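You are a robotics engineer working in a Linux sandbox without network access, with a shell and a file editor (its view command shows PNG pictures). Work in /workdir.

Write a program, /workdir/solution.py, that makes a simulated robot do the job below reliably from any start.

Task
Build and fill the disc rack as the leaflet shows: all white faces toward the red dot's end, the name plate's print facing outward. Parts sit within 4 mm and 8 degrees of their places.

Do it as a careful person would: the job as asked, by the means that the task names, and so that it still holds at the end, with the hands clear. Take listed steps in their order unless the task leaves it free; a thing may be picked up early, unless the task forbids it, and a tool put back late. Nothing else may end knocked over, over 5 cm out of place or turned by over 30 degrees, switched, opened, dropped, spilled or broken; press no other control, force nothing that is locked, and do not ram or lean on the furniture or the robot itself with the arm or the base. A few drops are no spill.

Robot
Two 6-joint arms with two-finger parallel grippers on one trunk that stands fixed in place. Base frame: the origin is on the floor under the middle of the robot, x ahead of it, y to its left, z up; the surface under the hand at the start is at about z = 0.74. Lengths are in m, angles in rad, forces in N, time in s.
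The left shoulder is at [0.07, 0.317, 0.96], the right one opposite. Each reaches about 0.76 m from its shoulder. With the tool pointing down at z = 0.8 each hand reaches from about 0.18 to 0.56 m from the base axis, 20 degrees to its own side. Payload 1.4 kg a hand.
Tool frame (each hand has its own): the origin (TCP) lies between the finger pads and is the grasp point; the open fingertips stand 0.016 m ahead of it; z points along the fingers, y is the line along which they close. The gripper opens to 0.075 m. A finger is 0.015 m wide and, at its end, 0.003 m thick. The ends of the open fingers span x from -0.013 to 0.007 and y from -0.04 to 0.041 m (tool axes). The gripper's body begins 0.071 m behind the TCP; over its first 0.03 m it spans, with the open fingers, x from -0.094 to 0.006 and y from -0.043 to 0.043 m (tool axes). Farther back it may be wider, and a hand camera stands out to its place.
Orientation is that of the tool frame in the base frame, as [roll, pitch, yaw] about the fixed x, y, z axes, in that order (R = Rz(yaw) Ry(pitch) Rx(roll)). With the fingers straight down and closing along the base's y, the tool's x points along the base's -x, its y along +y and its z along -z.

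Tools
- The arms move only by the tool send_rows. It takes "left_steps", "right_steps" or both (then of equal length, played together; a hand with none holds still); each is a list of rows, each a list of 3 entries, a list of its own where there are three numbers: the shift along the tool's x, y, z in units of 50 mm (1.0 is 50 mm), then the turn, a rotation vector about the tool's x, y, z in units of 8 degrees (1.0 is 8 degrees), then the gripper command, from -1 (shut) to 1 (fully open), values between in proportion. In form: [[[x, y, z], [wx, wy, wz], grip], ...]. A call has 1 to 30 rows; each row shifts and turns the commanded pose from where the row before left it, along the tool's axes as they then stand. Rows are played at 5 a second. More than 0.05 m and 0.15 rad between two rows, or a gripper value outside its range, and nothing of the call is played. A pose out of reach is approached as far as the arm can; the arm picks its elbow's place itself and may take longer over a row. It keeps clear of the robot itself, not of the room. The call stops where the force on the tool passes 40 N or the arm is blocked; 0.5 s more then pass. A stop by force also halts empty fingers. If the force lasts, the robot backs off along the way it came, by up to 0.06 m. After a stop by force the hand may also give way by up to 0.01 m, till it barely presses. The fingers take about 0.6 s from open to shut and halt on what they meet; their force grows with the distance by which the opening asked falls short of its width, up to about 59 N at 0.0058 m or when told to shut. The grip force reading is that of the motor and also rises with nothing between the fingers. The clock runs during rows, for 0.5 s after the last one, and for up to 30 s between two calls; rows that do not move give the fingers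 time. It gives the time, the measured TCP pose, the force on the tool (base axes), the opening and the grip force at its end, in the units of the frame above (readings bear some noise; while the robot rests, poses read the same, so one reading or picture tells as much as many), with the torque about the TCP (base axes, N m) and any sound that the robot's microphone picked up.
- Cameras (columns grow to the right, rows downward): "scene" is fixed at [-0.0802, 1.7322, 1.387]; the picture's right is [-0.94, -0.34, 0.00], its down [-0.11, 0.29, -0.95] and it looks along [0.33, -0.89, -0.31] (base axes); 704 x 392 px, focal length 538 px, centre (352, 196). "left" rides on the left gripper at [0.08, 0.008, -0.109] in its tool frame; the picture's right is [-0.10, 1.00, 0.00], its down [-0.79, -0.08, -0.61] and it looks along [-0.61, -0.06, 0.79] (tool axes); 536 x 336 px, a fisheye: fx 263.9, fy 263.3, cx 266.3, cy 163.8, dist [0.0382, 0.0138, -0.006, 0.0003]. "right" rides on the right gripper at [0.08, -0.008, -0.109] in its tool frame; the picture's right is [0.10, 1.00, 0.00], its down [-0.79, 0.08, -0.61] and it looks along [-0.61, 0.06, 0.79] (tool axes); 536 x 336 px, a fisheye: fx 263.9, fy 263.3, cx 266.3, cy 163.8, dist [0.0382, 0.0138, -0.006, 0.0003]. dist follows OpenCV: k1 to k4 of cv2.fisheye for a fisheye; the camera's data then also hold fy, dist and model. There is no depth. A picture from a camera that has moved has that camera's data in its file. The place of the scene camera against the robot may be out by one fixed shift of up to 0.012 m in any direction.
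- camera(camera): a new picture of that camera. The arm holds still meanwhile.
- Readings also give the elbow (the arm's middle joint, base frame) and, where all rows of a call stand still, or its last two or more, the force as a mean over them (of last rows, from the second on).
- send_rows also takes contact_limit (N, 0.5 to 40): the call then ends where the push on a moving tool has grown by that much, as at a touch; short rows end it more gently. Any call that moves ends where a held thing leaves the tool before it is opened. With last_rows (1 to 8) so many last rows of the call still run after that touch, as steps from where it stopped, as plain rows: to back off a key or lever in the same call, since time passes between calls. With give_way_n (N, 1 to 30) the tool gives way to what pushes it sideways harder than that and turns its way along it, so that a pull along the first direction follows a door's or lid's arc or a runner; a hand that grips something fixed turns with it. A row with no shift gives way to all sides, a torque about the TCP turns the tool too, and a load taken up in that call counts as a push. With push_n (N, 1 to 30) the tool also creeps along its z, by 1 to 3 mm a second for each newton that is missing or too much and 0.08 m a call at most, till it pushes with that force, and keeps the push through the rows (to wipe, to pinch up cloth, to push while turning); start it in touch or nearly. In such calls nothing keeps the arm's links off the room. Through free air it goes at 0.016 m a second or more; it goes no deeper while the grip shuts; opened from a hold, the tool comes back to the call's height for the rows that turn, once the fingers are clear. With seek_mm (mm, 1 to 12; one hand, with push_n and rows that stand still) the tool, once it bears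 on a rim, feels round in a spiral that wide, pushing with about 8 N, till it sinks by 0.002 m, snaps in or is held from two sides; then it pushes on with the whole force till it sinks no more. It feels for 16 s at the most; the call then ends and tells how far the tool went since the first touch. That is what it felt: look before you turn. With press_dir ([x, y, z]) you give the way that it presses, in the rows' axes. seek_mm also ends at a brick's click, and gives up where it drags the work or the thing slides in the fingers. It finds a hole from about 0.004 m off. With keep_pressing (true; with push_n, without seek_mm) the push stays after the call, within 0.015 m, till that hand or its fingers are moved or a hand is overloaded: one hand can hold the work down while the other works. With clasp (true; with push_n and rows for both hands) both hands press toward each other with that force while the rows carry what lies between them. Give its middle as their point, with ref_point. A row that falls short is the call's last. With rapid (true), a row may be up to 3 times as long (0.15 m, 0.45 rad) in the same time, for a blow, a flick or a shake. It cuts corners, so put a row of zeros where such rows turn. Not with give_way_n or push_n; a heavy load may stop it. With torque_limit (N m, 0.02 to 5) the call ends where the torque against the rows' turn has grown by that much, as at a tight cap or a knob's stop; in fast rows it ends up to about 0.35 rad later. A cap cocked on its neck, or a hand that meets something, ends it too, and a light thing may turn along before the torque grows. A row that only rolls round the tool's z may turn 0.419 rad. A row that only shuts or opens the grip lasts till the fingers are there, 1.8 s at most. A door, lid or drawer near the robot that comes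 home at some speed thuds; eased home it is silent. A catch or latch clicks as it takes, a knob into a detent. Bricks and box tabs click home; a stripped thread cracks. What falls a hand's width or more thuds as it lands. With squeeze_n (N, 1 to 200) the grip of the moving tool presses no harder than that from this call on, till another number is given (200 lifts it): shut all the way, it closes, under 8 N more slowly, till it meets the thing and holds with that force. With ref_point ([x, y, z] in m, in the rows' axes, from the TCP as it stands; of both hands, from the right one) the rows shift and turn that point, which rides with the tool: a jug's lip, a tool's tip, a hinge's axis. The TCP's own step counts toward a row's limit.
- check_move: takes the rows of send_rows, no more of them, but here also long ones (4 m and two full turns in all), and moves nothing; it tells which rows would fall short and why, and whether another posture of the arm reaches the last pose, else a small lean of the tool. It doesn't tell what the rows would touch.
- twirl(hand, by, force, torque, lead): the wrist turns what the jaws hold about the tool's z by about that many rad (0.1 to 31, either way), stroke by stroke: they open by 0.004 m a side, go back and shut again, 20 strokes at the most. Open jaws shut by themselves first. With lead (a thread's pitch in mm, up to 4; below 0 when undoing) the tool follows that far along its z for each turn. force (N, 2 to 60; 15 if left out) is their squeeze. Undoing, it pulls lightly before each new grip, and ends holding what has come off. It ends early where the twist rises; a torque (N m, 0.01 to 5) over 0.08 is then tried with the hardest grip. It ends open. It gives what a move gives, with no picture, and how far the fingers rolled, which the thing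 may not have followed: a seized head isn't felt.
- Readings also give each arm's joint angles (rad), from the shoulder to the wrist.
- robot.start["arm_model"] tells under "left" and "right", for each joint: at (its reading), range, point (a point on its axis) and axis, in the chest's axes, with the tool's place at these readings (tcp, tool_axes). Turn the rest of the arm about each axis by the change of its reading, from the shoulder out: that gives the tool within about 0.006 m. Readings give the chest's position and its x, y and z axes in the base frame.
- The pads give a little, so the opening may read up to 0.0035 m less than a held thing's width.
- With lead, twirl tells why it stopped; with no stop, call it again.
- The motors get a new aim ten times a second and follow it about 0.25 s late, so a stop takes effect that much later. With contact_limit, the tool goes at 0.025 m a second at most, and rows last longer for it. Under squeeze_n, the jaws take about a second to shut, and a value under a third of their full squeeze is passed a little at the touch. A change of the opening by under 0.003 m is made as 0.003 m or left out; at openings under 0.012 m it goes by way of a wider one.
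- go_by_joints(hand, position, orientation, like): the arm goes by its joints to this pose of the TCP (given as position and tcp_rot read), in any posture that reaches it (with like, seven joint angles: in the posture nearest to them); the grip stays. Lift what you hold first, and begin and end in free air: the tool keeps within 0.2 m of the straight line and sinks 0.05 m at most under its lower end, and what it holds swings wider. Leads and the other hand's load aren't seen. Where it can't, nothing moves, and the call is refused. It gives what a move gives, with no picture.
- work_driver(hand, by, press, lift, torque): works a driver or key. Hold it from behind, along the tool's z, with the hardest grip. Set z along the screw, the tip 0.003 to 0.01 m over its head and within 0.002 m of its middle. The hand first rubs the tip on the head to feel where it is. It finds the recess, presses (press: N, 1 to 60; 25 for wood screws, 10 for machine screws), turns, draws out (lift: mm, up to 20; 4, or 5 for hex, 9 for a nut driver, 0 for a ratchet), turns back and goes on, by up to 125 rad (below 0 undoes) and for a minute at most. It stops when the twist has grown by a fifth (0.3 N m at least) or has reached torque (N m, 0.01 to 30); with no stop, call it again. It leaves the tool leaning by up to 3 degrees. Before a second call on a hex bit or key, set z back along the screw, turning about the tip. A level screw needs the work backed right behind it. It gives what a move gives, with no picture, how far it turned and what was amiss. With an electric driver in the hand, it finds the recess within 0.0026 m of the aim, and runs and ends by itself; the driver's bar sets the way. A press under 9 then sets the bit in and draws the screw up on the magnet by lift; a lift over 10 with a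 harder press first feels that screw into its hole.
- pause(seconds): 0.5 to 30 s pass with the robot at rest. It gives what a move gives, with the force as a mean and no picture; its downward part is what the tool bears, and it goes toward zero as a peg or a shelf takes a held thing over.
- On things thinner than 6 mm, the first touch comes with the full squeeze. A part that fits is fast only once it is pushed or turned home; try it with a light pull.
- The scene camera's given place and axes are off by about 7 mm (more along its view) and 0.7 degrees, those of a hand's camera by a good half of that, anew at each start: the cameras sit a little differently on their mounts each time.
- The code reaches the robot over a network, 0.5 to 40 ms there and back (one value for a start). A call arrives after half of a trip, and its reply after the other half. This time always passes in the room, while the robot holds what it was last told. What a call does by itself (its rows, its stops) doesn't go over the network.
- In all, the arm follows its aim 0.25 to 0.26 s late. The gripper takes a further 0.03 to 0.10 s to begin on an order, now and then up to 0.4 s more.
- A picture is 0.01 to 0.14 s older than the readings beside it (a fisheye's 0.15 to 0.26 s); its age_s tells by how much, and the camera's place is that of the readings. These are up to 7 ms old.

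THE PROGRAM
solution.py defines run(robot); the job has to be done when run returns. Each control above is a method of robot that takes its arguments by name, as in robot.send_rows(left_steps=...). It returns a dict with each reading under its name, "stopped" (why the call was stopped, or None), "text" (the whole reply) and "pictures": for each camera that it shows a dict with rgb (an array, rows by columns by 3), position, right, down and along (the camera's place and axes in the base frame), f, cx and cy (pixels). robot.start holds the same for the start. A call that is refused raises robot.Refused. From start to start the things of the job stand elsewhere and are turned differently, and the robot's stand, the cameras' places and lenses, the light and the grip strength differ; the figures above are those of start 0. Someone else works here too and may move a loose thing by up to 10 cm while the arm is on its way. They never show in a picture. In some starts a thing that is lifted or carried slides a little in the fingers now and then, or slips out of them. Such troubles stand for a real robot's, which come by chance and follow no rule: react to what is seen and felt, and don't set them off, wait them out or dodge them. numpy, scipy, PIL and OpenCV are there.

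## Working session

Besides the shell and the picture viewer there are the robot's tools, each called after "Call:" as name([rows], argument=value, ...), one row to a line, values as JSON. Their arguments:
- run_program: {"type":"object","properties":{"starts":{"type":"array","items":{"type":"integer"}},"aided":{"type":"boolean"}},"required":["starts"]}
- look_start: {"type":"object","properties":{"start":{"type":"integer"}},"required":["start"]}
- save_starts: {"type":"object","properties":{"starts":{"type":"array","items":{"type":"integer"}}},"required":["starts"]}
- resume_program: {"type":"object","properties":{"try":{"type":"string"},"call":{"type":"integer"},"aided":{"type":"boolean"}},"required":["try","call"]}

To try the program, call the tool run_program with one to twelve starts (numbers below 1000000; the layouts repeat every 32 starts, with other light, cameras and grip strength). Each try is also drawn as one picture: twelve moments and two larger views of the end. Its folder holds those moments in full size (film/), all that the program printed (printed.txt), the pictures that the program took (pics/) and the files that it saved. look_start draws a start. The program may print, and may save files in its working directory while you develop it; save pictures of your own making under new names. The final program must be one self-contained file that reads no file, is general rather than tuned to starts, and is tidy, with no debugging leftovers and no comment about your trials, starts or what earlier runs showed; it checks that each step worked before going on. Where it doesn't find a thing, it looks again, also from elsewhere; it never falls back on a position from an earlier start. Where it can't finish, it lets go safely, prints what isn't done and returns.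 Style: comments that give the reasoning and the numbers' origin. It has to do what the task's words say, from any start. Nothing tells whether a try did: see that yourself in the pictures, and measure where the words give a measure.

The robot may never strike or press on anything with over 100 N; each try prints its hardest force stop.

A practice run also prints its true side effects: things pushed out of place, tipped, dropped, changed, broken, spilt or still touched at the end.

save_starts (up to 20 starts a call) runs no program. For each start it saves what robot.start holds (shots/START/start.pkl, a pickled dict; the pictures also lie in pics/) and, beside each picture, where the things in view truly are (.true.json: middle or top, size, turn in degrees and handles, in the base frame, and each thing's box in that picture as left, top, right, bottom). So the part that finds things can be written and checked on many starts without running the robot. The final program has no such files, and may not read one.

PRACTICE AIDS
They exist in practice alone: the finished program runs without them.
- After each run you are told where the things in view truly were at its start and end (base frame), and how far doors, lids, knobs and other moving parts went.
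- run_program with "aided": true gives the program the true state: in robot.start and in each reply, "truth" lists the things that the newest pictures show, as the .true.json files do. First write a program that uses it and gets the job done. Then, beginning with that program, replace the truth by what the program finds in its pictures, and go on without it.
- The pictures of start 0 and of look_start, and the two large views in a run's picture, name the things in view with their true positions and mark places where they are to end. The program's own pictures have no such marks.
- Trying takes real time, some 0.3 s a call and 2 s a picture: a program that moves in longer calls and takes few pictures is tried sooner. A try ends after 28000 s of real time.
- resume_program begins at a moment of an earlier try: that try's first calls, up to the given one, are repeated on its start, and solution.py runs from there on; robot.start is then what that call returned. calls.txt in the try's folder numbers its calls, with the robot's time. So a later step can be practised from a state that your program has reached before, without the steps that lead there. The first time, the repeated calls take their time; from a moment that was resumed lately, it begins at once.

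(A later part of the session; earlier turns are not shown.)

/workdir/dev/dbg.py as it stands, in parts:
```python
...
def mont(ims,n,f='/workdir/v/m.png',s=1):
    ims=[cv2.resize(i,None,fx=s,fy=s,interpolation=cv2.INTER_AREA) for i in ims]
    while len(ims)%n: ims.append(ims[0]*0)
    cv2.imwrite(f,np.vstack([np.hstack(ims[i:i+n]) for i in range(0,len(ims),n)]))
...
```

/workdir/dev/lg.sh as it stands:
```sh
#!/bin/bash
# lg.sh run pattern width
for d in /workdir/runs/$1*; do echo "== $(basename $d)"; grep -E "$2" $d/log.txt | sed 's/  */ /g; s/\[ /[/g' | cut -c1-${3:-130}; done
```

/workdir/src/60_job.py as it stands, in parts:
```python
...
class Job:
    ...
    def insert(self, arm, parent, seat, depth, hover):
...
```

Call:
run_program(starts=[33,2,35,10,11,12,14,15,48,21,0,5])

```text
start 33: the program ran to its end; ended at 282 s after 261 calls; force stops 1, the hardest at 40 N; side effects: none; picture: runs/016_start33/film.png
truly, at the start (base frame, m): rack plinth middle [0.491, 0.236, 0.761], turned -102.0 degrees; rack rail middle [0.28, 0.29, 0.764], turned -37.0 degrees; divider middle [0.4, 0.546, 0.767], turned -79.0 degrees; divider middle [0.407, 0.51, 0.767], turned -79.0 degrees; divider middle [0.414, 0.475, 0.767], turned -79.0 degrees; divider middle [0.421, 0.44, 0.767], turned -79.0 degrees; divider middle [0.465, 0.559, 0.767], turned -79.0 degrees; divider middle [0.472, 0.523, 0.767], turned -79.0 degrees; divider middle [0.479, 0.488, 0.767], turned -79.0 degrees; name plate middle [0.529, 0.516, 0.761], turned -79.0 degrees; show disc middle [0.257, -0.067, 0.745], turned -118.0 degrees; show disc middle [0.245, 0.012, 0.745], turned -105.0 degrees; show disc middle [0.597, -0.099, 0.745], turned 31.0 degrees; show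 disc middle [0.398, 0.021, 0.745], turned -97.0 degrees; show disc middle [0.498, -0.046, 0.745], turned -79.0 degrees; show disc middle [0.49, -0.188, 0.745], turned -24.0 degrees
truly, at the end (base frame, m): rack plinth middle [0.491, 0.236, 0.761], turned -102.0 degrees; rack rail middle [0.508, 0.233, 0.792], turned -102.0 degrees; divider middle [0.52, 0.29, 0.795], turned -102.0 degrees; divider middle [0.516, 0.271, 0.795], turned -102.0 degrees; divider middle [0.512, 0.252, 0.795], turned -102.0 degrees; divider middle [0.507, 0.233, 0.795], turned -102.0 degrees; divider middle [0.504, 0.214, 0.795], turned -102.0 degrees; divider middle [0.499, 0.195, 0.795], turned -103.0 degrees; divider middle [0.495, 0.176, 0.795], turned -103.0 degrees; name plate middle [0.529, 0.516, 0.761], turned -79.0 degrees; show disc middle [0.257, -0.067, 0.745], turned -118.0 degrees; show disc middle [0.244, 0.012, 0.745], turned -105.0 degrees; show disc middle [0.597, -0.099, 0.745], turned 31.0 degrees; show disc middle [0.398, 0.021, 0.745], turned -97.0 degrees; show disc middle [0.498, -0.046, 0.745], turned -79.0 degrees; show disc middle [0.49, -0.188, 0.745], turned -24.0 degrees
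<run_path>.Setback: the fingers shut to 59 mm on the disc 5
robot 282s, real 311s, cpu 25s, 88 pictures

start 2: the program ran to its end; ended at 642 s after 536 calls; force stops 0; side effects: none; picture: runs/016_start2/film.png
truly, at the start (base frame, m): rack plinth middle [0.457, 0.213, 0.761], turned -93.0 degrees; rack rail middle [0.355, 0.23, 0.764], turned -90.0 degrees; divider middle [0.392, 0.6, 0.767], turned -96.0 degrees; divider middle [0.388, 0.564, 0.767], turned -96.0 degrees; divider middle [0.385, 0.529, 0.767], turned -96.0 degrees; divider middle [0.381, 0.493, 0.767], turned -96.0 degrees; divider middle [0.458, 0.593, 0.767], turned -96.0 degrees; divider middle [0.454, 0.557, 0.767], turned -96.0 degrees; divider middle [0.45, 0.522, 0.767], turned -96.0 degrees; name plate middle [0.506, 0.534, 0.761], turned -96.0 degrees; show disc middle [0.258, 0.226, 0.745], turned 116.0 degrees; show disc middle [0.34, -0.008, 0.745], turned -91.0 degrees; show disc middle [0.563, -0.12, 0.745], turned -65.0 degrees; show disc middle [0.445, 0.014, 0.745], turned -83.0 degrees; show disc middle [0.37, -0.094, 0.745], turned -95.0 degrees; show disc middle [0.624, -0.028, 0.745], turned -134.0 degrees
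truly, at the end (base frame, m): rack plinth middle [0.457, 0.213, 0.761], turned -93.0 degrees; rack rail middle [0.474, 0.212, 0.792], turned -93.0 degrees; divider middle [0.477, 0.27, 0.795], turned -93.0 degrees; divider middle [0.476, 0.251, 0.795], turned -93.0 degrees; divider middle [0.475, 0.232, 0.795], turned -93.0 degrees; divider middle [0.474, 0.212, 0.795], turned -93.0 degrees; divider middle [0.473, 0.193, 0.795], turned -93.0 degrees; divider middle [0.472, 0.173, 0.795], turned -93.0 degrees; divider middle [0.471, 0.154, 0.795], turned -93.0 degrees; name plate middle [0.506, 0.534, 0.761], turned -96.0 degrees; show disc middle [0.476, 0.241, 0.809], turned 177.0 degrees; show disc middle [0.472, 0.164, 0.809], turned 177.0 degrees; show disc middle [0.477, 0.261, 0.809], turned -3.0 degrees; show disc middle [0.473, 0.184, 0.809], turned 177.0 degrees; show disc middle [0.37, -0.094, 0.745], turned -95.0 degrees; show disc middle [0.474, 0.222, 0.809], turned -3.0 degrees
<run_path>.Setback: no more discs are to be seen
robot 642s, real 644s, cpu 56s, 174 pictures

start 35: the program ran to its end; ended at 645 s after 569 calls; force stops 1, the hardest at 40 N; side effects: none; picture: runs/016_start35/film.png
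truly, at the start (base frame, m): rack plinth middle [0.566, 0.237, 0.761], turned -101.0 degrees; rack rail middle [0.346, 0.27, 0.764], turned -66.0 degrees; divider middle [0.357, 0.556, 0.767], turned -96.0 degrees; divider middle [0.353, 0.52, 0.767], turned -96.0 degrees; divider middle [0.349, 0.485, 0.767], turned -96.0 degrees; divider middle [0.345, 0.449, 0.767], turned -96.0 degrees; divider middle [0.422, 0.549, 0.767], turned -96.0 degrees; divider middle [0.418, 0.513, 0.767], turned -96.0 degrees; divider middle [0.414, 0.477, 0.767], turned -96.0 degrees; name plate middle [0.47, 0.489, 0.761], turned -96.0 degrees; show disc middle [0.289, 0.062, 0.745], turned 155.0 degrees; show disc middle [0.392, 0.073, 0.745], turned -84.0 degrees; show disc middle [0.284, -0.109, 0.745], turned 81.0 degrees; show disc middle [0.467, 0.02, 0.745], turned -92.0 degrees; show disc middle [0.494, -0.053, 0.745], turned -110.0 degrees; show disc middle [0.391, -0.235, 0.745], turned -93.0 degrees
truly, at the end (base frame, m): rack plinth middle [0.566, 0.237, 0.761], turned -101.0 degrees; rack rail middle [0.583, 0.234, 0.792], turned -101.0 degrees; divider middle [0.594, 0.291, 0.795], turned -101.0 degrees; divider middle [0.59, 0.272, 0.795], turned -101.0 degrees; divider middle [0.587, 0.253, 0.795], turned -101.0 degrees; divider middle [0.583, 0.234, 0.795], turned -101.0 degrees; divider middle [0.58, 0.215, 0.795], turned -101.0 degrees; divider middle [0.576, 0.196, 0.795], turned -101.0 degrees; divider middle [0.572, 0.176, 0.795], turned -101.0 degrees; name plate middle [0.47, 0.489, 0.761], turned -96.0 degrees; show disc middle [0.589, 0.263, 0.809], turned 169.0 degrees; show disc middle [0.586, 0.243, 0.809], turned 169.0 degrees; show disc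 middle [0.596, 0.301, 0.809], turned 169.0 degrees; show disc middle [0.578, 0.206, 0.809], turned 169.0 degrees; show disc middle [0.581, 0.224, 0.809], turned 169.0 degrees; show disc middle [0.592, 0.282, 0.809], turned -11.0 degrees
ValueError: matmul: Input operand 1 does not have enough dimensions (has 0, gufunc core with signature (n?,k),(k,m?)->(n?,m?) requires 1)
robot 645s, real 664s, cpu 50s, 184 pictures

start 10: the program ran to its end; ended at 569 s after 466 calls; force stops 0; side effects: none; picture: runs/016_start10/film.png
truly, at the start (base frame, m): rack plinth middle [0.513, 0.17, 0.761], turned -95.0 degrees; rack rail middle [0.293, 0.245, 0.764], turned -132.0 degrees; divider middle [0.376, 0.539, 0.767], turned -98.0 degrees; divider middle [0.371, 0.504, 0.767], turned -98.0 degrees; divider middle [0.366, 0.468, 0.767], turned -98.0 degrees; divider middle [0.361, 0.432, 0.767], turned -98.0 degrees; divider middle [0.442, 0.53, 0.767], turned -98.0 degrees; divider middle [0.436, 0.494, 0.767], turned -98.0 degrees; divider middle [0.431, 0.459, 0.767], turned -98.0 degrees; name plate middle [0.487, 0.469, 0.761], turned -98.0 degrees; show disc middle [0.51, -0.145, 0.745], turned -94.0 degrees; show disc middle [0.373, 0.016, 0.745], turned -104.0 degrees; show disc middle [0.262, 0.089, 0.745], turned -161.0 degrees; show disc middle [0.448, -0.016, 0.745], turned -93.0 degrees; show disc middle [0.374, -0.12, 0.745], turned -80.0 degrees; show disc middle [0.229, -0.178, 0.745], turned 71.0 degrees
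truly, at the end (base frame, m): rack plinth middle [0.513, 0.17, 0.761], turned -95.0 degrees; rack rail middle [0.53, 0.168, 0.792], turned -95.0 degrees; divider middle [0.535, 0.226, 0.795], turned -95.0 degrees; divider middle [0.533, 0.207, 0.795], turned -95.0 degrees; divider middle [0.532, 0.187, 0.795], turned -95.0 degrees; divider middle [0.53, 0.168, 0.795], turned -95.0 degrees; divider middle [0.528, 0.148, 0.795], turned -95.0 degrees; divider middle [0.527, 0.129, 0.795], turned -94.0 degrees; divider middle [0.526, 0.11, 0.795], turned -95.0 degrees; name plate middle [0.487, 0.469, 0.761], turned -98.0 degrees; show disc middle [0.531, 0.178, 0.809], turned -5.0 degrees; show disc middle [0.532, 0.198, 0.809], turned 175.0 degrees; show disc middle [0.535, 0.217, 0.809], turned 175.0 degrees; show disc middle [0.529, 0.158, 0.809], turned 175.0 degrees; show disc middle [0.374, -0.12, 0.745], turned -80.0 degrees; show disc middle [0.229, -0.178, 0.745], turned 71.0 degrees
<run_path>.Setback: no more discs are to be seen
robot 569s, real 565s, cpu 43s, 148 pictures

start 11: the program ran to its end; ended at 106 s after 117 calls; force stops 0; side effects: rack rail is still touched; picture: runs/016_start11/film.png
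truly, at the start (base frame, m): rack plinth middle [0.575, 0.28, 0.761], turned -90.0 degrees; rack rail middle [0.409, 0.293, 0.764], turned 66.0 degrees; divider middle [0.414, 0.612, 0.767], turned -102.0 degrees; divider middle [0.406, 0.577, 0.767], turned -102.0 degrees; divider middle [0.399, 0.542, 0.767], turned -102.0 degrees; divider middle [0.392, 0.507, 0.767], turned -102.0 degrees; divider middle [0.478, 0.599, 0.767], turned -102.0 degrees; divider middle [0.471, 0.564, 0.767], turned -102.0 degrees; divider middle [0.464, 0.529, 0.767], turned -102.0 degrees; name plate middle [0.52, 0.535, 0.761], turned -102.0 degrees; show disc middle [0.53, -0.122, 0.745], turned 171.0 degrees; show disc middle [0.394, -0.012, 0.745], turned -119.0 degrees; show disc middle [0.349, 0.125, 0.745], turned 92.0 degrees; show disc middle [0.439, 0.121, 0.745], turned -98.0 degrees; show disc middle [0.49, 0.019, 0.745], turned -103.0 degrees; show disc middle [0.414, -0.088, 0.745], turned 95.0 degrees
truly, at the end (base frame, m): rack plinth middle [0.575, 0.28, 0.761], turned -90.0 degrees; rack rail middle [0.591, 0.273, 0.809], turned 90.0 degrees; divider middle [0.414, 0.612, 0.767], turned -102.0 degrees; divider middle [0.406, 0.577, 0.767], turned -102.0 degrees; divider middle [0.399, 0.542, 0.767], turned -102.0 degrees; divider middle [0.392, 0.507, 0.767], turned -102.0 degrees; divider middle [0.478, 0.599, 0.767], turned -102.0 degrees; divider middle [0.471, 0.564, 0.767], turned -102.0 degrees; divider middle [0.464, 0.529, 0.767], turned -102.0 degrees; name plate middle [0.52, 0.535, 0.761], turned -102.0 degrees; show disc middle [0.53, -0.122, 0.745], turned 171.0 degrees; show disc middle [0.394, -0.012, 0.745], turned -119.0 degrees; show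 disc middle [0.349, 0.125, 0.745], turned 92.0 degrees; show disc middle [0.439, 0.121, 0.745], turned -98.0 degrees; show disc middle [0.49, 0.019, 0.745], turned -103.0 degrees; show disc middle [0.414, -0.088, 0.745], turned 95.0 degrees
<run_path>.Setback: the rail does not go in
robot 106s, real 152s, cpu 12s, 44 pictures

start 12: the program ran to its end; ended at 51 s after 48 calls; force stops 0; side effects: rack divider is still touched; picture: runs/016_start12/film.png
truly, at the start (base frame, m): rack plinth middle [0.48, 0.303, 0.761], turned 80.0 degrees; rack rail middle [0.308, 0.323, 0.764], turned 111.0 degrees; divider middle [0.287, 0.611, 0.767], turned -72.0 degrees; divider middle [0.298, 0.577, 0.767], turned -72.0 degrees; divider middle [0.309, 0.543, 0.767], turned -72.0 degrees; divider middle [0.321, 0.509, 0.767], turned -72.0 degrees; divider middle [0.35, 0.632, 0.767], turned -72.0 degrees; divider middle [0.361, 0.598, 0.767], turned -72.0 degrees; divider middle [0.372, 0.563, 0.767], turned -72.0 degrees; name plate middle [0.418, 0.597, 0.761], turned -72.0 degrees; show disc middle [0.298, 0.103, 0.745], turned 24.0 degrees; show disc middle [0.304, 0.023, 0.745], turned -116.0 degrees; show disc middle [0.22, 0.025, 0.745], turned 149.0 degrees; show disc middle [0.422, 0.101, 0.745], turned -117.0 degrees; show disc middle [0.449, 0.014, 0.745], turned -95.0 degrees; show disc middle [0.639, 0.001, 0.745], turned -42.0 degrees
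truly, at the end (base frame, m): rack plinth middle [0.48, 0.303, 0.761], turned 80.0 degrees; rack rail middle [0.344, 0.327, 0.764], turned 102.0 degrees; divider middle [0.45, 0.25, 0.855], turned -100.0 degrees; divider middle [0.298, 0.577, 0.767], turned -72.0 degrees; divider middle [0.309, 0.543, 0.767], turned -72.0 degrees; divider middle [0.321, 0.509, 0.767], turned -72.0 degrees; divider middle [0.35, 0.632, 0.767], turned -72.0 degrees; divider middle [0.361, 0.598, 0.767], turned -72.0 degrees; divider middle [0.372, 0.563, 0.767], turned -72.0 degrees; name plate middle [0.418, 0.597, 0.761], turned -72.0 degrees; show disc middle [0.298, 0.103, 0.745], turned 24.0 degrees; show disc middle [0.304, 0.023, 0.745], turned -116.0 degrees; show disc middle [0.22, 0.025, 0.745], turned 149.0 degrees; show disc middle [0.422, 0.101, 0.745], turned -117.0 degrees; show disc middle [0.449, 0.014, 0.745], turned -95.0 degrees; show disc middle [0.639, 0.001, 0.745], turned -42.0 degrees
<run_path>.Setback: the plinth is not where it was
robot 51s, real 59s, cpu 8s, 18 pictures

start 14: the program ran to its end; ended at 675 s after 575 calls; force stops 0; side effects: none; picture: runs/016_start14/film.png
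truly, at the start (base frame, m): rack plinth middle [0.508, 0.211, 0.761], turned -107.0 degrees; rack rail middle [0.298, 0.272, 0.764], turned -107.0 degrees; divider middle [0.357, 0.576, 0.767], turned -72.0 degrees; divider middle [0.368, 0.542, 0.767], turned -72.0 degrees; divider middle [0.379, 0.507, 0.767], turned -72.0 degrees; divider middle [0.39, 0.473, 0.767], turned -72.0 degrees; divider middle [0.42, 0.596, 0.767], turned -72.0 degrees; divider middle [0.431, 0.562, 0.767], turned -72.0 degrees; divider middle [0.442, 0.528, 0.767], turned -72.0 degrees; name plate middle [0.488, 0.562, 0.761], turned -72.0 degrees; show disc middle [0.542, -0.117, 0.745], turned 65.0 degrees; show disc middle [0.34, 0.011, 0.745], turned -73.0 degrees; show disc middle [0.354, -0.209, 0.745], turned -52.0 degrees; show disc middle [0.421, 0.017, 0.745], turned -91.0 degrees; show disc middle [0.36, -0.088, 0.745], turned -63.0 degrees; show disc middle [0.313, 0.085, 0.745], turned -137.0 degrees
truly, at the end (base frame, m): rack plinth middle [0.508, 0.211, 0.761], turned -107.0 degrees; rack rail middle [0.525, 0.206, 0.792], turned -107.0 degrees; divider middle [0.542, 0.262, 0.795], turned -107.0 degrees; divider middle [0.536, 0.243, 0.795], turned -107.0 degrees; divider middle [0.531, 0.224, 0.795], turned -107.0 degrees; divider middle [0.525, 0.206, 0.795], turned -107.0 degrees; divider middle [0.519, 0.187, 0.795], turned -107.0 degrees; divider middle [0.513, 0.168, 0.795], turned -107.0 degrees; divider middle [0.508, 0.15, 0.795], turned -107.0 degrees; name plate middle [0.488, 0.562, 0.761], turned -72.0 degrees; show disc middle [0.522, 0.197, 0.809], turned 163.0 degrees; show disc middle [0.539, 0.252, 0.809], turned 163.0 degrees; show disc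 middle [0.512, 0.159, 0.809], turned -17.0 degrees; show disc middle [0.528, 0.215, 0.809], turned 163.0 degrees; show disc middle [0.36, -0.088, 0.745], turned -63.0 degrees; show disc middle [0.534, 0.233, 0.809], turned 163.0 degrees
<run_path>.Setback: no more discs are to be seen
robot 675s, real 695s, cpu 55s, 186 pictures

start 15: the program ran to its end; ended at 711 s after 596 calls; force stops 0; side effects: none; picture: runs/016_start15/film.png
truly, at the start (base frame, m): rack plinth middle [0.52, 0.16, 0.761], turned -94.0 degrees; rack rail middle [0.317, 0.266, 0.764], turned -129.0 degrees; divider middle [0.487, 0.488, 0.767], turned -105.0 degrees; divider middle [0.477, 0.453, 0.767], turned -105.0 degrees; divider middle [0.468, 0.419, 0.767], turned -105.0 degrees; divider middle [0.458, 0.384, 0.767], turned -105.0 degrees; divider middle [0.55, 0.471, 0.767], turned -105.0 degrees; divider middle [0.541, 0.436, 0.767], turned -105.0 degrees; divider middle [0.531, 0.401, 0.767], turned -105.0 degrees; name plate middle [0.588, 0.404, 0.761], turned -105.0 degrees; show disc middle [0.411, -0.092, 0.745], turned -164.0 degrees; show disc middle [0.288, -0.067, 0.745], turned -67.0 degrees; show disc middle [0.4, -0.302, 0.745], turned -9.0 degrees; show disc middle [0.503, -0.037, 0.745], turned -100.0 degrees; show disc middle [0.43, -0.192, 0.745], turned -60.0 degrees; show disc middle [0.516, -0.256, 0.745], turned 26.0 degrees
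truly, at the end (base frame, m): rack plinth middle [0.52, 0.16, 0.761], turned -94.0 degrees; rack rail middle [0.538, 0.158, 0.792], turned -94.0 degrees; divider middle [0.542, 0.216, 0.795], turned -94.0 degrees; divider middle [0.54, 0.197, 0.795], turned -94.0 degrees; divider middle [0.539, 0.177, 0.795], turned -94.0 degrees; divider middle [0.538, 0.158, 0.795], turned -94.0 degrees; divider middle [0.536, 0.139, 0.795], turned -94.0 degrees; divider middle [0.535, 0.119, 0.795], turned -94.0 degrees; divider middle [0.534, 0.1, 0.795], turned -94.0 degrees; name plate middle [0.588, 0.404, 0.761], turned -105.0 degrees; show disc middle [0.542, 0.227, 0.809], turned -4.0 degrees; show disc middle [0.537, 0.148, 0.809], turned 176.0 degrees; show disc middle [0.4, -0.302, 0.745], turned -9.0 degrees; show disc middle [0.538, 0.167, 0.809], turned 176.0 degrees; show disc middle [0.536, 0.129, 0.809], turned 176.0 degrees; show disc middle [0.541, 0.206, 0.809], turned 176.0 degrees
<run_path>.Setback: the disc 7 is not where it was
robot 710s, real 719s, cpu 53s, 195 pictures

start 48: the program ran to its end; ended at 681 s after 579 calls; force stops 0; side effects: none; picture: runs/016_start48/film.png
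truly, at the start (base frame, m): rack plinth middle [0.493, 0.187, 0.761], turned -104.0 degrees; rack rail middle [0.295, 0.197, 0.764], turned 118.0 degrees; divider middle [0.323, 0.502, 0.767], turned -79.0 degrees; divider middle [0.33, 0.467, 0.767], turned -79.0 degrees; divider middle [0.337, 0.432, 0.767], turned -79.0 degrees; divider middle [0.343, 0.396, 0.767], turned -79.0 degrees; divider middle [0.388, 0.515, 0.767], turned -79.0 degrees; divider middle [0.395, 0.479, 0.767], turned -79.0 degrees; divider middle [0.401, 0.444, 0.767], turned -79.0 degrees; name plate middle [0.451, 0.472, 0.761], turned -79.0 degrees; show disc middle [0.465, -0.233, 0.745], turned -78.0 degrees; show disc middle [0.391, -0.113, 0.745], turned -84.0 degrees; show disc middle [0.299, -0.212, 0.745], turned 0.0 degrees; show disc middle [0.491, -0.012, 0.745], turned -106.0 degrees; show disc middle [0.536, -0.125, 0.745], turned -89.0 degrees; show disc middle [0.275, 0.005, 0.745], turned -35.0 degrees
truly, at the end (base frame, m): rack plinth middle [0.493, 0.187, 0.761], turned -104.0 degrees; rack rail middle [0.509, 0.183, 0.792], turned 76.0 degrees; divider middle [0.523, 0.239, 0.795], turned -104.0 degrees; divider middle [0.514, 0.202, 0.795], turned -104.0 degrees; divider middle [0.509, 0.183, 0.795], turned -104.0 degrees; divider middle [0.504, 0.164, 0.795], turned -104.0 degrees; divider middle [0.5, 0.145, 0.795], turned -104.0 degrees; divider middle [0.495, 0.126, 0.795], turned -104.0 degrees; name plate middle [0.452, 0.197, 0.774], turned -104.0 degrees; show disc middle [0.521, 0.23, 0.809], turned -14.0 degrees; show disc middle [0.502, 0.154, 0.809], turned 166.0 degrees; show disc middle [0.493, 0.117, 0.809], turned -14.0 degrees; show disc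 middle [0.507, 0.173, 0.809], turned 166.0 degrees; show disc middle [0.512, 0.191, 0.809], turned 166.0 degrees; show disc middle [0.526, 0.25, 0.809], turned -14.0 degrees; show disc middle [0.497, 0.135, 0.809], turned 166.0 degrees
robot 680s, real 692s, cpu 53s, 186 pictures

start 21: the program ran to its end; ended at 697 s after 561 calls; force stops 0; side effects: none; picture: runs/016_start21/film.png
truly, at the start (base frame, m): rack plinth middle [0.498, 0.107, 0.761], turned 89.0 degrees; rack rail middle [0.318, 0.184, 0.764], turned -99.0 degrees; divider middle [0.441, 0.512, 0.767], turned -120.0 degrees; divider middle [0.423, 0.481, 0.767], turned -120.0 degrees; divider middle [0.405, 0.449, 0.767], turned -120.0 degrees; divider middle [0.388, 0.418, 0.767], turned -120.0 degrees; divider middle [0.498, 0.479, 0.767], turned -120.0 degrees; divider middle [0.481, 0.448, 0.767], turned -120.0 degrees; divider middle [0.463, 0.417, 0.767], turned -120.0 degrees; name plate middle [0.519, 0.405, 0.761], turned -120.0 degrees; show disc middle [0.617, -0.234, 0.745], turned 177.0 degrees; show disc middle [0.359, -0.033, 0.745], turned -126.0 degrees; show disc middle [0.395, -0.196, 0.745], turned 151.0 degrees; show disc middle [0.418, -0.107, 0.745], turned -109.0 degrees; show disc middle [0.513, -0.208, 0.745], turned -108.0 degrees; show disc middle [0.606, -0.164, 0.745], turned -30.0 degrees
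truly, at the end (base frame, m): rack plinth middle [0.498, 0.107, 0.761], turned 89.0 degrees; rack rail middle [0.48, 0.108, 0.792], turned -91.0 degrees; divider middle [0.48, 0.147, 0.795], turned -91.0 degrees; divider middle [0.481, 0.167, 0.795], turned -91.0 degrees; name plate middle [0.541, 0.107, 0.774], turned 89.0 degrees; show disc middle [0.48, 0.079, 0.809], turned -1.0 degrees; show disc middle [0.481, 0.138, 0.809], turned -1.0 degrees; show disc middle [0.478, 0.041, 0.809], turned -1.0 degrees; show disc middle [0.481, 0.158, 0.809], turned -1.0 degrees; show disc middle [0.481, 0.176, 0.809], turned -1.0 degrees; show disc middle [0.479, 0.099, 0.809], turned 179.0 degrees; show disc middle [0.48, 0.06, 0.809], turned -1.0 degrees; show disc middle [0.48, 0.119, 0.809], turned -1.0 degrees; leaflet middle [0.782, 0.153, 0.873], turned -87.0 degrees; slotted block middle [0.46, 0.439, 0.748], turned -120.0 degrees
robot 696s, real 706s, cpu 59s, 182 pictures

start 0: the program ran to its end; ended at 9 s after 4 calls; force stops 0; side effects: none; picture: runs/016_start0/film.png
truly, at the start (base frame, m): rack plinth middle [0.496, 0.232, 0.761], turned -103.0 degrees; rack rail middle [0.295, 0.183, 0.764], turned 71.0 degrees; divider middle [0.393, 0.561, 0.767], turned -52.0 degrees; divider middle [0.415, 0.532, 0.767], turned -52.0 degrees; divider middle [0.438, 0.504, 0.767], turned -52.0 degrees; divider middle [0.46, 0.476, 0.767], turned -52.0 degrees; divider middle [0.445, 0.601, 0.767], turned -52.0 degrees; divider middle [0.467, 0.573, 0.767], turned -52.0 degrees; divider middle [0.489, 0.545, 0.767], turned -52.0 degrees; name plate middle [0.521, 0.592, 0.761], turned -52.0 degrees; show disc middle [0.477, -0.176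, 0.745], turned 44.0 degrees; show disc middle [0.32, -0.074, 0.745], turned -112.0 degrees; show disc middle [0.357, 0.014, 0.745], turned -73.0 degrees; show disc middle [0.427, 0.025, 0.745], turned -72.0 degrees; show disc middle [0.411, -0.088, 0.745], turned -81.0 degrees; show disc middle [0.271, 0.019, 0.745], turned 87.0 degrees
truly, at the end (base frame, m): rack plinth middle [0.496, 0.232, 0.761], turned -103.0 degrees; rack rail middle [0.295, 0.183, 0.764], turned 71.0 degrees; divider middle [0.393, 0.561, 0.767], turned -52.0 degrees; divider middle [0.415, 0.532, 0.767], turned -52.0 degrees; divider middle [0.438, 0.504, 0.767], turned -52.0 degrees; divider middle [0.46, 0.476, 0.767], turned -52.0 degrees; divider middle [0.445, 0.601, 0.767], turned -52.0 degrees; divider middle [0.467, 0.573, 0.767], turned -52.0 degrees; divider middle [0.489, 0.545, 0.767], turned -52.0 degrees; name plate middle [0.521, 0.592, 0.761], turned -52.0 degrees; show disc middle [0.477, -0.176, 0.745], turned 44.0 degrees; show disc middle [0.32, -0.074, 0.745], turned -112.0 degrees; show disc middle [0.357, 0.014, 0.745], turned -73.0 degrees; show disc middle [0.427, 0.025, 0.745], turned -72.0 degrees; show disc middle [0.411, -0.088, 0.745], turned -81.0 degrees; show disc middle [0.271, 0.019, 0.745], turned 87.0 degrees
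<run_path>.Setback: no way to reach the rail and its place
robot 8s, real 8s, cpu 3s, 3 pictures

start 5: the program ran to its end; ended at 634 s after 524 calls; force stops 0; side effects: none; picture: runs/016_start5/film.png
truly, at the start (base frame, m): rack plinth middle [0.504, 0.235, 0.761], turned 91.0 degrees; rack rail middle [0.295, 0.163, 0.764], turned -148.0 degrees; divider middle [0.434, 0.558, 0.767], turned -76.0 degrees; divider middle [0.443, 0.523, 0.767], turned -76.0 degrees; divider middle [0.451, 0.488, 0.767], turned -76.0 degrees; divider middle [0.46, 0.453, 0.767], turned -76.0 degrees; divider middle [0.498, 0.574, 0.767], turned -76.0 degrees; divider middle [0.507, 0.539, 0.767], turned -76.0 degrees; divider middle [0.515, 0.504, 0.767], turned -76.0 degrees; name plate middle [0.563, 0.535, 0.761], turned -76.0 degrees; show disc middle [0.246, -0.037, 0.745], turned -177.0 degrees; show disc middle [0.335, -0.045, 0.745], turned -82.0 degrees; show disc middle [0.525, -0.172, 0.745], turned 59.0 degrees; show disc middle [0.426, 0.025, 0.745], turned -72.0 degrees; show disc middle [0.469, -0.076, 0.745], turned -126.0 degrees; show disc middle [0.408, -0.226, 0.745], turned 157.0 degrees
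truly, at the end (base frame, m): rack plinth middle [0.504, 0.235, 0.761], turned 91.0 degrees; rack rail middle [0.486, 0.235, 0.792], turned -89.0 degrees; divider middle [0.486, 0.176, 0.795], turned -89.0 degrees; divider middle [0.486, 0.196, 0.795], turned -89.0 degrees; divider middle [0.485, 0.215, 0.795], turned -89.0 degrees; divider middle [0.485, 0.235, 0.795], turned -89.0 degrees; divider middle [0.485, 0.254, 0.795], turned -89.0 degrees; divider middle [0.485, 0.274, 0.795], turned -90.0 degrees; divider middle [0.484, 0.293, 0.795], turned -89.0 degrees; name plate middle [0.563, 0.535, 0.761], turned -76.0 degrees; show disc middle [0.486, 0.167, 0.809], turned 1.0 degrees; show disc middle [0.335, -0.045, 0.745], turned -82.0 degrees; show disc middle [0.486, 0.206, 0.809], turned 1.0 degrees; show disc middle [0.486, 0.225, 0.809], turned 1.0 degrees; show disc middle [0.485, 0.264, 0.809], turned 1.0 degrees; show disc middle [0.486, 0.187, 0.809], turned 1.0 degrees
<run_path>.Setback: no more discs are to be seen
robot 634s, real 639s, cpu 51s, 170 pictures
```

```bash
cd /workdir; dev/lg.sh 016 ' (SLID|STOPPED) ' 140
```

```text
== 016_start0
== 016_start10
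== 016_start11
== 016_start12
21s c19 p8 STOPPED stopped in row 4 (left hand): the held thing left the tool; the commanded pose is now the measured one 
== 016_start14
== 016_start15
== 016_start2
== 016_start21
358s c296 p99 SLID disc 3 [-3.6 -0. 5.8 0. -3.6 0.3] dis:0.17 dis:0.70
== 016_start33
282s c261 p88 STOPPED stopped in row 1 (right hand): the force on the tool passed its limit at 40 N (the readings are from after the stop); 
== 016_start35
338s c326 p109 STOPPED stopped in row 1 (right hand): the force on the tool passed its limit at 40 N (the readings are from after the stop);
== 016_start48
358s c321 p106 SLID disc 1 [-2.5 0.2 7.7 0. 7. 0.4] dis:0.34 dis:0.68
375s c338 p112 SLID disc 1 [-0. 2.2 -3.9 0. -0.8 -0.4] pli:0.78 dis:0.59 dis:0.78
== 016_start5
340s c296 p97 SLID disc 3 [0.4 -0.3 -1.5 -0. -0.2 -0.2] pli:0.78 dis:0.69 dis:0.87
```

```bash
cd /workdir && tail -7 runs/016_start33/moves.txt | cut -c1-150; grep -v '^ ' runs/016_start33/log.txt | tail -8 | cut -c1-330; grep -A1 -B4 ' c326 ' runs/016_start35/moves.txt | cut -c1-150; grep -v '^ ' runs/016_start12/log.txt | head -7 | cut -c1-330;  grep -v '^ ' runs/016_start0/log.txt | cut -c1-200; grep -v '^ ' runs/016_start11/log.txt | head -12 | cut -c1-170
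python3 - <<'EOF'
import sys; sys.path.insert(0,'/workdir/dev')
from dbg import *
mont([cv2.imread(f'/workdir/runs/016_start{s}/ov/{n:03d}.jpg') for s,n in ((33,88),(0,3),(11,20),(15,195),(12,8),(12,10))],3,s=.55)
EOF
```

```text
276.1 c252 right 4 {} [246.4   4.4 756.7] [ 57.8  30.8 107.4  24.   -6.  -17.1] [-1.7 -4.3  4.3] 64.3
277.0 c253 right 2 {} [246.1   4.7 756.1] [ 57.7  31.2 106.8  24.8  -6.5 -17.3] [-4.  -4.7 10.2] 63.9
278.1 c255 right 2 {} [246.6   4.4 755.6] [ 57.6  31.4 106.4  25.2  -6.5 -17.2] [-4.9 -6.5 18. ] 63.9
279.1 c256 right 2 {} [246.3   4.4 755.6] [ 57.5  31.2 106.9  24.5  -6.6 -17.2] [-2.2 -3.2 21.3] 63.9
280.2 c258 right 2 {} [246.    4.7 755.5] [ 57.6  31.4 106.7  24.8  -6.5 -17.1] [-5.5 -8.1 22.9] 63.9
281.1 c259 right 2 {} [246.6   4.4 755.1] [ 57.5  31.5 106.5  24.9  -6.6 -17.2] [-7.3 -6.9 27.4] 63.9
282.1 c261 right 3 {} [246.9   3.7 756.5] [ 57.4  31.2 106.7  25.1  -6.5 -17.2] [-3.4 -2.8  4.3] 59.2
269s c248 p84 discs [0.4  0.02 1.  ] [ 0.3   0.08 -1.  ] [ 0.5  -0.19 -1.  ] [ 0.6 -0.1 -1. ] [0.24 0.01 1.  ] [ 0.5  -0.05  1.  ] [0.55 0.04 1.  ] rig:0.94 pli:0.79 dis:0.79 dis:0.00 dis:0.71 dis:0.90 dis:0.71 dis:0.85 dis:0.00 dis:0.87 dis:0.79 dis:0.00 dis:0.82 dis:0.00 dis:0.00 dis:0.00 dis:0.00 dis:0.00 dis:0.87 dis:0.00 di
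275s c251 p85 aim disc 5 [-4.7 -4.   0.6 -0.1  0.4  0.5] dis:0.92
277s c254 p86 aim disc 5 [-1.4 -1.   1.8  0.2 -0.4  0.3] dis:0.89
279s c257 p87 aim disc 5 [-1.3 -0.9  1.7  0.1 -0.2  0.3] dis:0.85
281s c260 p88 aim disc 5 [-1.2 -1.   1.5  0.1 -0.4  0.3] dis:0.85
282s c261 p88 STOPPED stopped in row 1 (right hand): the force on the tool passed its limit at 40 N (the readings are from after the stop); the commanded pose is now the measured one 
282s c261 p88 Traceback (most recent call last):
<run_path>.Setback: the fingers shut to 59 mm on the disc 5
333.7 c320 right 2 {} [ 387.6 -234.7  756.6] [ 10.8  26.7 115.   18.7  -0.9   0.2] [-4.4 -8.6 25. ] 64.0
334.6 c321 right 2 {} [ 387.5 -234.2  756.8] [ 11.1  26.6 115.3  18.3  -0.5   0.2] [ -4.7 -10.6  27.4] 64.0
335.7 c323 right 2 {} [ 387.7 -234.1  756.6] [ 11.1  26.7 115.   18.7  -0.5   0.3] [ -9.4 -11.5  30.7] 64.0
336.6 c324 right 2 {} [ 387.2 -233.3  755.2] [ 11.2  27.  114.9  18.6  -0.5   0.3] [-10.7 -14.4  33.8] 63.7
337.6 c326 right 3 {} [ 387.2 -229.9  757.1] [ 11.5  26.6 115.   18.6  -0.9   1.4] [ 0.8 -1.4  9. ] 45.5
338.9 c327 right 4 {} [ 386.2 -228.9  794.1] [ 11.6  20.1 113.2  27.1  -1.    1.3] [ 3.2 -0.6 -4.3] 42.3
14s c10 p5 aim rail [-1.9 -0.6  0.7 -0.3  0.2  0.3] lef:0.96 rig:0.98 lef:0.95 pli:0.98 pli:0.84 pli:0.70 pli:0.64 hol:0.00 hol:0.00 hol:0.00 hol:0.81 rai:0.00 rai:0.00 rai:0.00 rai:0.00 lef:0.95 pli:0.99 hol:0.80 rai:0.84 rai:0.84 rai:0.84 rai:0.66 rai:0.86
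15s c12 p6 aim rail [ 2.   0.1  0.9 -0.2  0.4  0.2] rai:0.83
16s c14 p7 aim rail [-0.1 -0.4 -0.9  0.1  0.3  0.2] rai:0.83
18s c16 p8 aim rail [-0.3  0.5  0.4  0.1 -0.1  0. ] rai:0.80
21s c19 p8 STOPPED stopped in row 4 (left hand): the held thing left the tool; the commanded pose is now the measured one 
24s c21 p9 aim plinth [-0.3 -3.4  0.4  0.5 -0.5  0.4] pli:0.99 rai:0.13 rai:0.00
25s c23 p10 aim plinth [-2.5  0.8  0.8 -0.2  0.7  0.4] pli:0.99 rai:0.11 rai:0.00
8s c4 p3 Traceback (most recent call last):
<run_path>.Setback: no way to reach the rail and its place
12s c7 p4 aim rail [-2.2 -1.  -0.8  0.3  0.  -0.2] lef:0.92 rig:0.98 lef:0.92 pli:0.92 pli:0.98 hol:0.00 hol:0.00 hol:0.84 hol:0.00 hol:0.00 hol:0.00 hol:0.00 hol:0.00 ra
15s c10 p5 aim rail [ 0.4  1.  -0.4  0.2  0.2 -0.3] rai:0.90
16s c12 p6 aim rail [ 0.6 -0.2  1.1 -0.2 -0.3  0.1] rai:0.90
24s c17 p7 aim plinth [-2.  -3.  -0.9  0.  -0.6 -0. ] pli:0.83 rai:0.84
26s c20 p8 aim plinth [-0.7  0.7 -1.1 -0.1 -0.3  0.1] pli:0.83 rai:0.86
28s c22 p9 A rail [ 0.42  0.86 -2.34] [ 0.02 -0.03  0.14] [-4.4  0.8  2.2] [-0.12 -0.03  0.03] pli:0.85 rai:0.88
30s c25 p10 aim plinth [-1.7  0.  -0.1  0.  -0.5  0.2] pli:0.80 rai:0.85
33s c27 p11 A rail [-2.18  2.12 -1.76] [-0.54  0.48 -0.54] [ 3.2 -0.3  3. ] [-0.14 -0.02  0.01] pli:0.88 rai:0.86
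35s c31 p12 aim plinth [-0.1 -1.5  0.3  0.1 -0.1  0.1] pli:0.86 rai:0.86
37s c33 p13 aim plinth [-0.  -1.1  0.5 -0.  -0.1  0.1] pli:0.86 rai:0.85
39s c35 p14 A rail [ 1.   -1.95 -0.68] [0.25 1.01 0.04] [ 8.6 -0.1  8.4] [-0.16 -0.22 -0.15] pli:0.89 rai:0.86
41s c38 p15 aim plinth [-1.3  0.6  0.  -0.2 -0.4 -0.1] pli:0.88 rai:0.84
```

View /workdir/v/m.png

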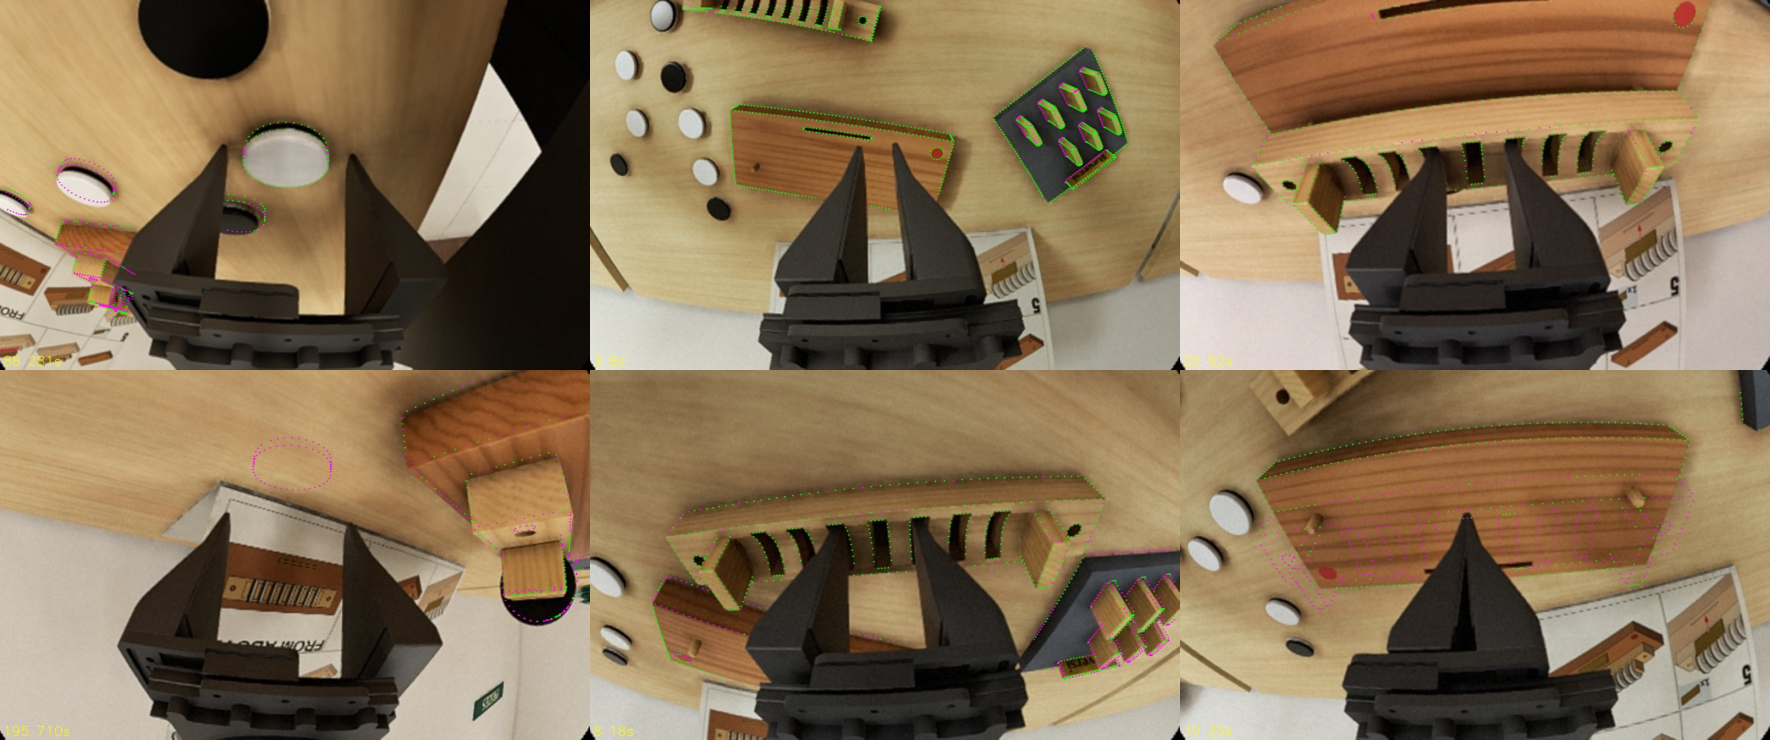

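```bash
cd /workdir && for a in "015_start1 292" "016_start21 296" "016_start48 321"; do set -- $a; grep -B5 "c$2 .*SLID" runs/$1/log.txt | grep -v meet | sed 's/  */ /g' | cut -c1-90; awk -v n=$2 '{c=substr($2,2)+0; if(c>=n-7&&c<=n)print}' runs/$1/moves.txt | sed 's/  */ /g'| cut -c1-130; done; grep ' A rail' runs/016_start11/log.txt | sed 's/  */ /g' | cut -c1-85; tail -3 runs/016_start11/moves.txt; grep -h 'discs' runs/016_start15/log.txt | sed 's/  */ /g; s/rig:.*//'; python3 - <<'EOF'
import sys; sys.path.insert(0,'/workdir/dev')
from dbg import *
mont([cv2.imread(f'/workdir/runs/016_start{s}/ov/{n:03d}.jpg') for s,n in ((10,145),(10,146),(10,147),(10,148),(14,183),(14,185))],3,s=.5)
EOF
```

```text
323s c278 p91 aim disc 3 [-2.6 1.8 1.7 -0. -0.5 -0.1] dis:0.87
325s c281 p92 aim disc 3 [-2.6 1.8 1.3 -0.3 -0.4 0. ] dis:0.83
327s c284 p93 aim disc 3 [-2.4 1.8 1.1 -0.1 -0.7 0.1] dis:0.86
329s c287 p94 aim disc 3 [-2. 2.8 1.3 -0.6 -0.5 0.7] dis:0.82
336s c292 p95 SLID disc 3 [-2.1 0.1 11.4 -0. -2.7 0.1] dis:0.00 dis:0.84
328.3 c285 right 2 {} [ 487.3 -190.7 753. ] [14.5 45.8 80.3 37.1 0. -2. ] [-8.8 -5.5 16.4] 64.6
329.2 c286 right 2 {} [ 487.4 -190.1 753.3] [14.8 45.9 80. 37.3 0.4 -2.1] [-6.9 -6.5 17. ] 64.6
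330.7 c288 right 3 {} [ 500.1 -182.1 753.7] [14.9 45.9 80.5 33.1 -0.5 -1.4] [0.4 0.4 9.1] 42.5
332.0 c289 right 4 {} [ 506.3 -179.2 789. ] [15. 41.7 79.1 37. -0.8 -1.1] [-0.4 -0.3 -2.4] 42.5
335.7 c290 right 15 {} [321.1 -6.5 891.3] [ 33.9 7.2 129.8 -14.9 -41.6 -21.7] [ 3.3 1.7 -2. ] 42.5
336.4 c291 right 1 {} [321. -6.5 891.2] [ 33.9 7.2 129.9 -14.9 -41.6 -21.6] [ 3.1 1. -2.6] 42.5
346s c283 p95 aim disc 3 [-2.1 -0.9 1. 0.1 -0.3 -0.3] dis:0.86
348s c286 p96 aim disc 3 [-2. -0.8 0.9 0.3 -0.6 -0.3] dis:0.89
349s c289 p97 aim disc 3 [-2. -0.9 0.8 0. -0.6 -0.3] dis:0.87
350s c291 p98 aim disc 3 [-0.8 -0.5 0.3 0.6 -0.1 0.9] dis:0.89
358s c296 p99 SLID disc 3 [-3.6 -0. 5.8 0. -3.6 0.3] dis:0.17 dis:0.70
350.5 c290 right 2 {} [ 614.3 -236.5 755.7] [ 6.5 65.2 42.8 47.9 2. 7.9] [2.4 2.2 9.3] 65.0
351.9 c292 right 3 {} [ 625.3 -239.5 756.8] [ 6.4 65.6 42.3 45.6 2.9 7.7] [-2.9 0.8 3.6] 42.3
353.2 c293 right 4 {} [ 626.3 -239.6 791.6] [ 6.4 62.6 40.1 50.6 3. 7.7] [-3.9 1.1 -2.6] 42.3
357.7 c294 right 19 {} [326.2 -6.9 894.2] [ 29.2 38.8 71.2 80.6 -61.5 -74. ] [ 5.6 2.2 -1.5] 42.3
358.4 c295 right 1 {} [326.1 -7. 894.2] [ 29.2 38.9 71.1 80.9 -61.5 -74.3] [ 5.2 0.3 -1.7] 42.3
344s c307 p102 aim disc 1 [-2.2 1.1 0.9 -0.1 -0.4 -0.2] dis:0.89
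346s c310 p103 aim disc 1 [-2. 1.1 0.6 -0.1 -0.5 -0.1] dis:0.91
348s c313 p104 aim disc 1 [-1.8 0.9 0.6 -0.2 -0.5 0.3] dis:0.97
351s c316 p105 aim disc 1 [-1.8 2.2 0.7 -0.4 -0.3 0.3] dis:0.94
358s c321 p106 SLID disc 1 [-2.5 0.2 7.7 0. 7. 0.4] dis:0.34 dis:0.68
349.4 c314 right 2 {} [364.9 -25.9 754.1] [41.3 40.8 89.5 33.5 -1.8 -0.9] [ 0.2 -2.6 9.8] 62.1
350.8 c315 right 2 {} [365.5 -26.4 754.2] [41.2 40.7 89.6 33.4 -1.8 -1. ] [ 1.9 -3.6 11.1] 65.0
352.4 c317 right 3 {} [372.4 -15.7 754.1] [41.5 40.9 89.7 30.1 -2.2 -0.2] [1.7 2. 5.6] 42.3
353.7 c318 right 4 {} [373.2 -14.9 791.4] [41.5 35.9 88.1 36.2 -2.2 -0.3] [ 0.3 0.8 -2.7] 42.3
357.2 c319 right 14 {} [320.5 -15. 887.1] [ 32.2 7.3 130.4 -14.3 -42.9 -19.8] [1.1 1.6 1. ] 42.3
357.9 c320 right 1 {} [320.5 -15. 887.1] [ 32.2 7.3 130.4 -14.3 -42.9 -19.8] [ 0. 0.7 -0.2] 42.3
28s c22 p9 A rail [ 0.42 0.86 -2.34] [ 0.02 -0.03 0.14] [-4.4 0.8 2.2] [-0.12 -0.03 0
33s c27 p11 A rail [-2.18 2.12 -1.76] [-0.54 0.48 -0.54] [ 3.2 -0.3 3. ] [-0.14 -0.02
39s c35 p14 A rail [ 1. -1.95 -0.68] [0.25 1.01 0.04] [ 8.6 -0.1 8.4] [-0.16 -0.22 -0
43s c40 p16 A rail [ 1.16 -1.4 -0.82] [-0.12 1.07 -0.04] [6.2 1.5 8.1] [-0.2 -0.45 -0
48s c45 p18 A rail [ 0.41 1.16 -0.85] [-0.35 1.06 0.05] [7.1 2. 7.9] [-0.27 -0.6 -0.4
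57s c58 p23 A rail [ 0.88 -0.85 -0.72] [ 0.13 1.03 -0.08] [6.2 0.4 8.2] [-0.26 -0.61 
64s c66 p26 A rail [ 0.34 -2.02 0.24] [0.11 0.51 0.06] [-7.9 1.9 5.1] [-0.27 -0.59 -0
70s c74 p29 A rail [ 0.5 -0.44 -0.2 ] [0.01 0.67 0.08] [7.5 1.1 6.2] [-0.28 -0.57 -0.
76s c82 p32 A rail [ 1.44 -1.56 -0.74] [-0.2 0.92 -0.01] [5.4 1.2 7.7] [-0.33 -0.62 -
81s c87 p34 A rail [-0.43 -1.66 -0.8 ] [0.23 0.82 0.06] [-8.4 3. 6. ] [-0.41 -0.75 -0
86s c93 p36 A rail [ 2.23 0.76 -0.71] [0.05 0.93 0.1 ] [5.2 1.1 7.7] [-0.38 -0.55 -0.
91s c99 p38 A rail [1.16 0.41 0.3 ] [-0.33 0.33 0.12] [-6.5 1.4 2.8] [-0.38 -0.46 -0.
96s c105 p40 A rail [ 1.26 -1.01 -0.75] [ 0.2 0.42 -0.06] [6.6 1.4 8.3] [-0.39 -0.52 
105s c116 p44 A rail [ 1.84 -0.48 -0.68] [0.17 0.95 0.02] [7.5 1.1 8.9] [-0.42 -0.46 
102.6 c113 left 2 {} [589.9 270.7 815.6] [-4.7 62.5 32.9 68.3 -6.2 -4.6] [-5.9  0.1 -0.6] 30.2
105.0 c115 left 8 {} [589.4 270.6 809.8] [-4.6 62.9 33.5 67.5 -5.7 -4.6] [7.5 1.1 8.9] 30.2
106.0 c117 left 1 {} [587.7 269.4 814.6] [-4.7 62.4 33.3 68.5 -5.7 -4.7] [-1.5  1.  -3. ] 30.2
342s c317 p111 discs [ 0.52 -0.14 1. ] [ 0.41 -0.1 -1. ] [ 0.51 -0.27 -1. ] [ 0.5 -0.05 1. ] 
544s c477 p159 discs [ 0.28 -0.08 1. ] 
606s c521 p172 discs [ 0.63 -0.01 -1. ] [ 0.63 -0.01 -1. ] [ 0.43 -0.21 1. ] 
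```

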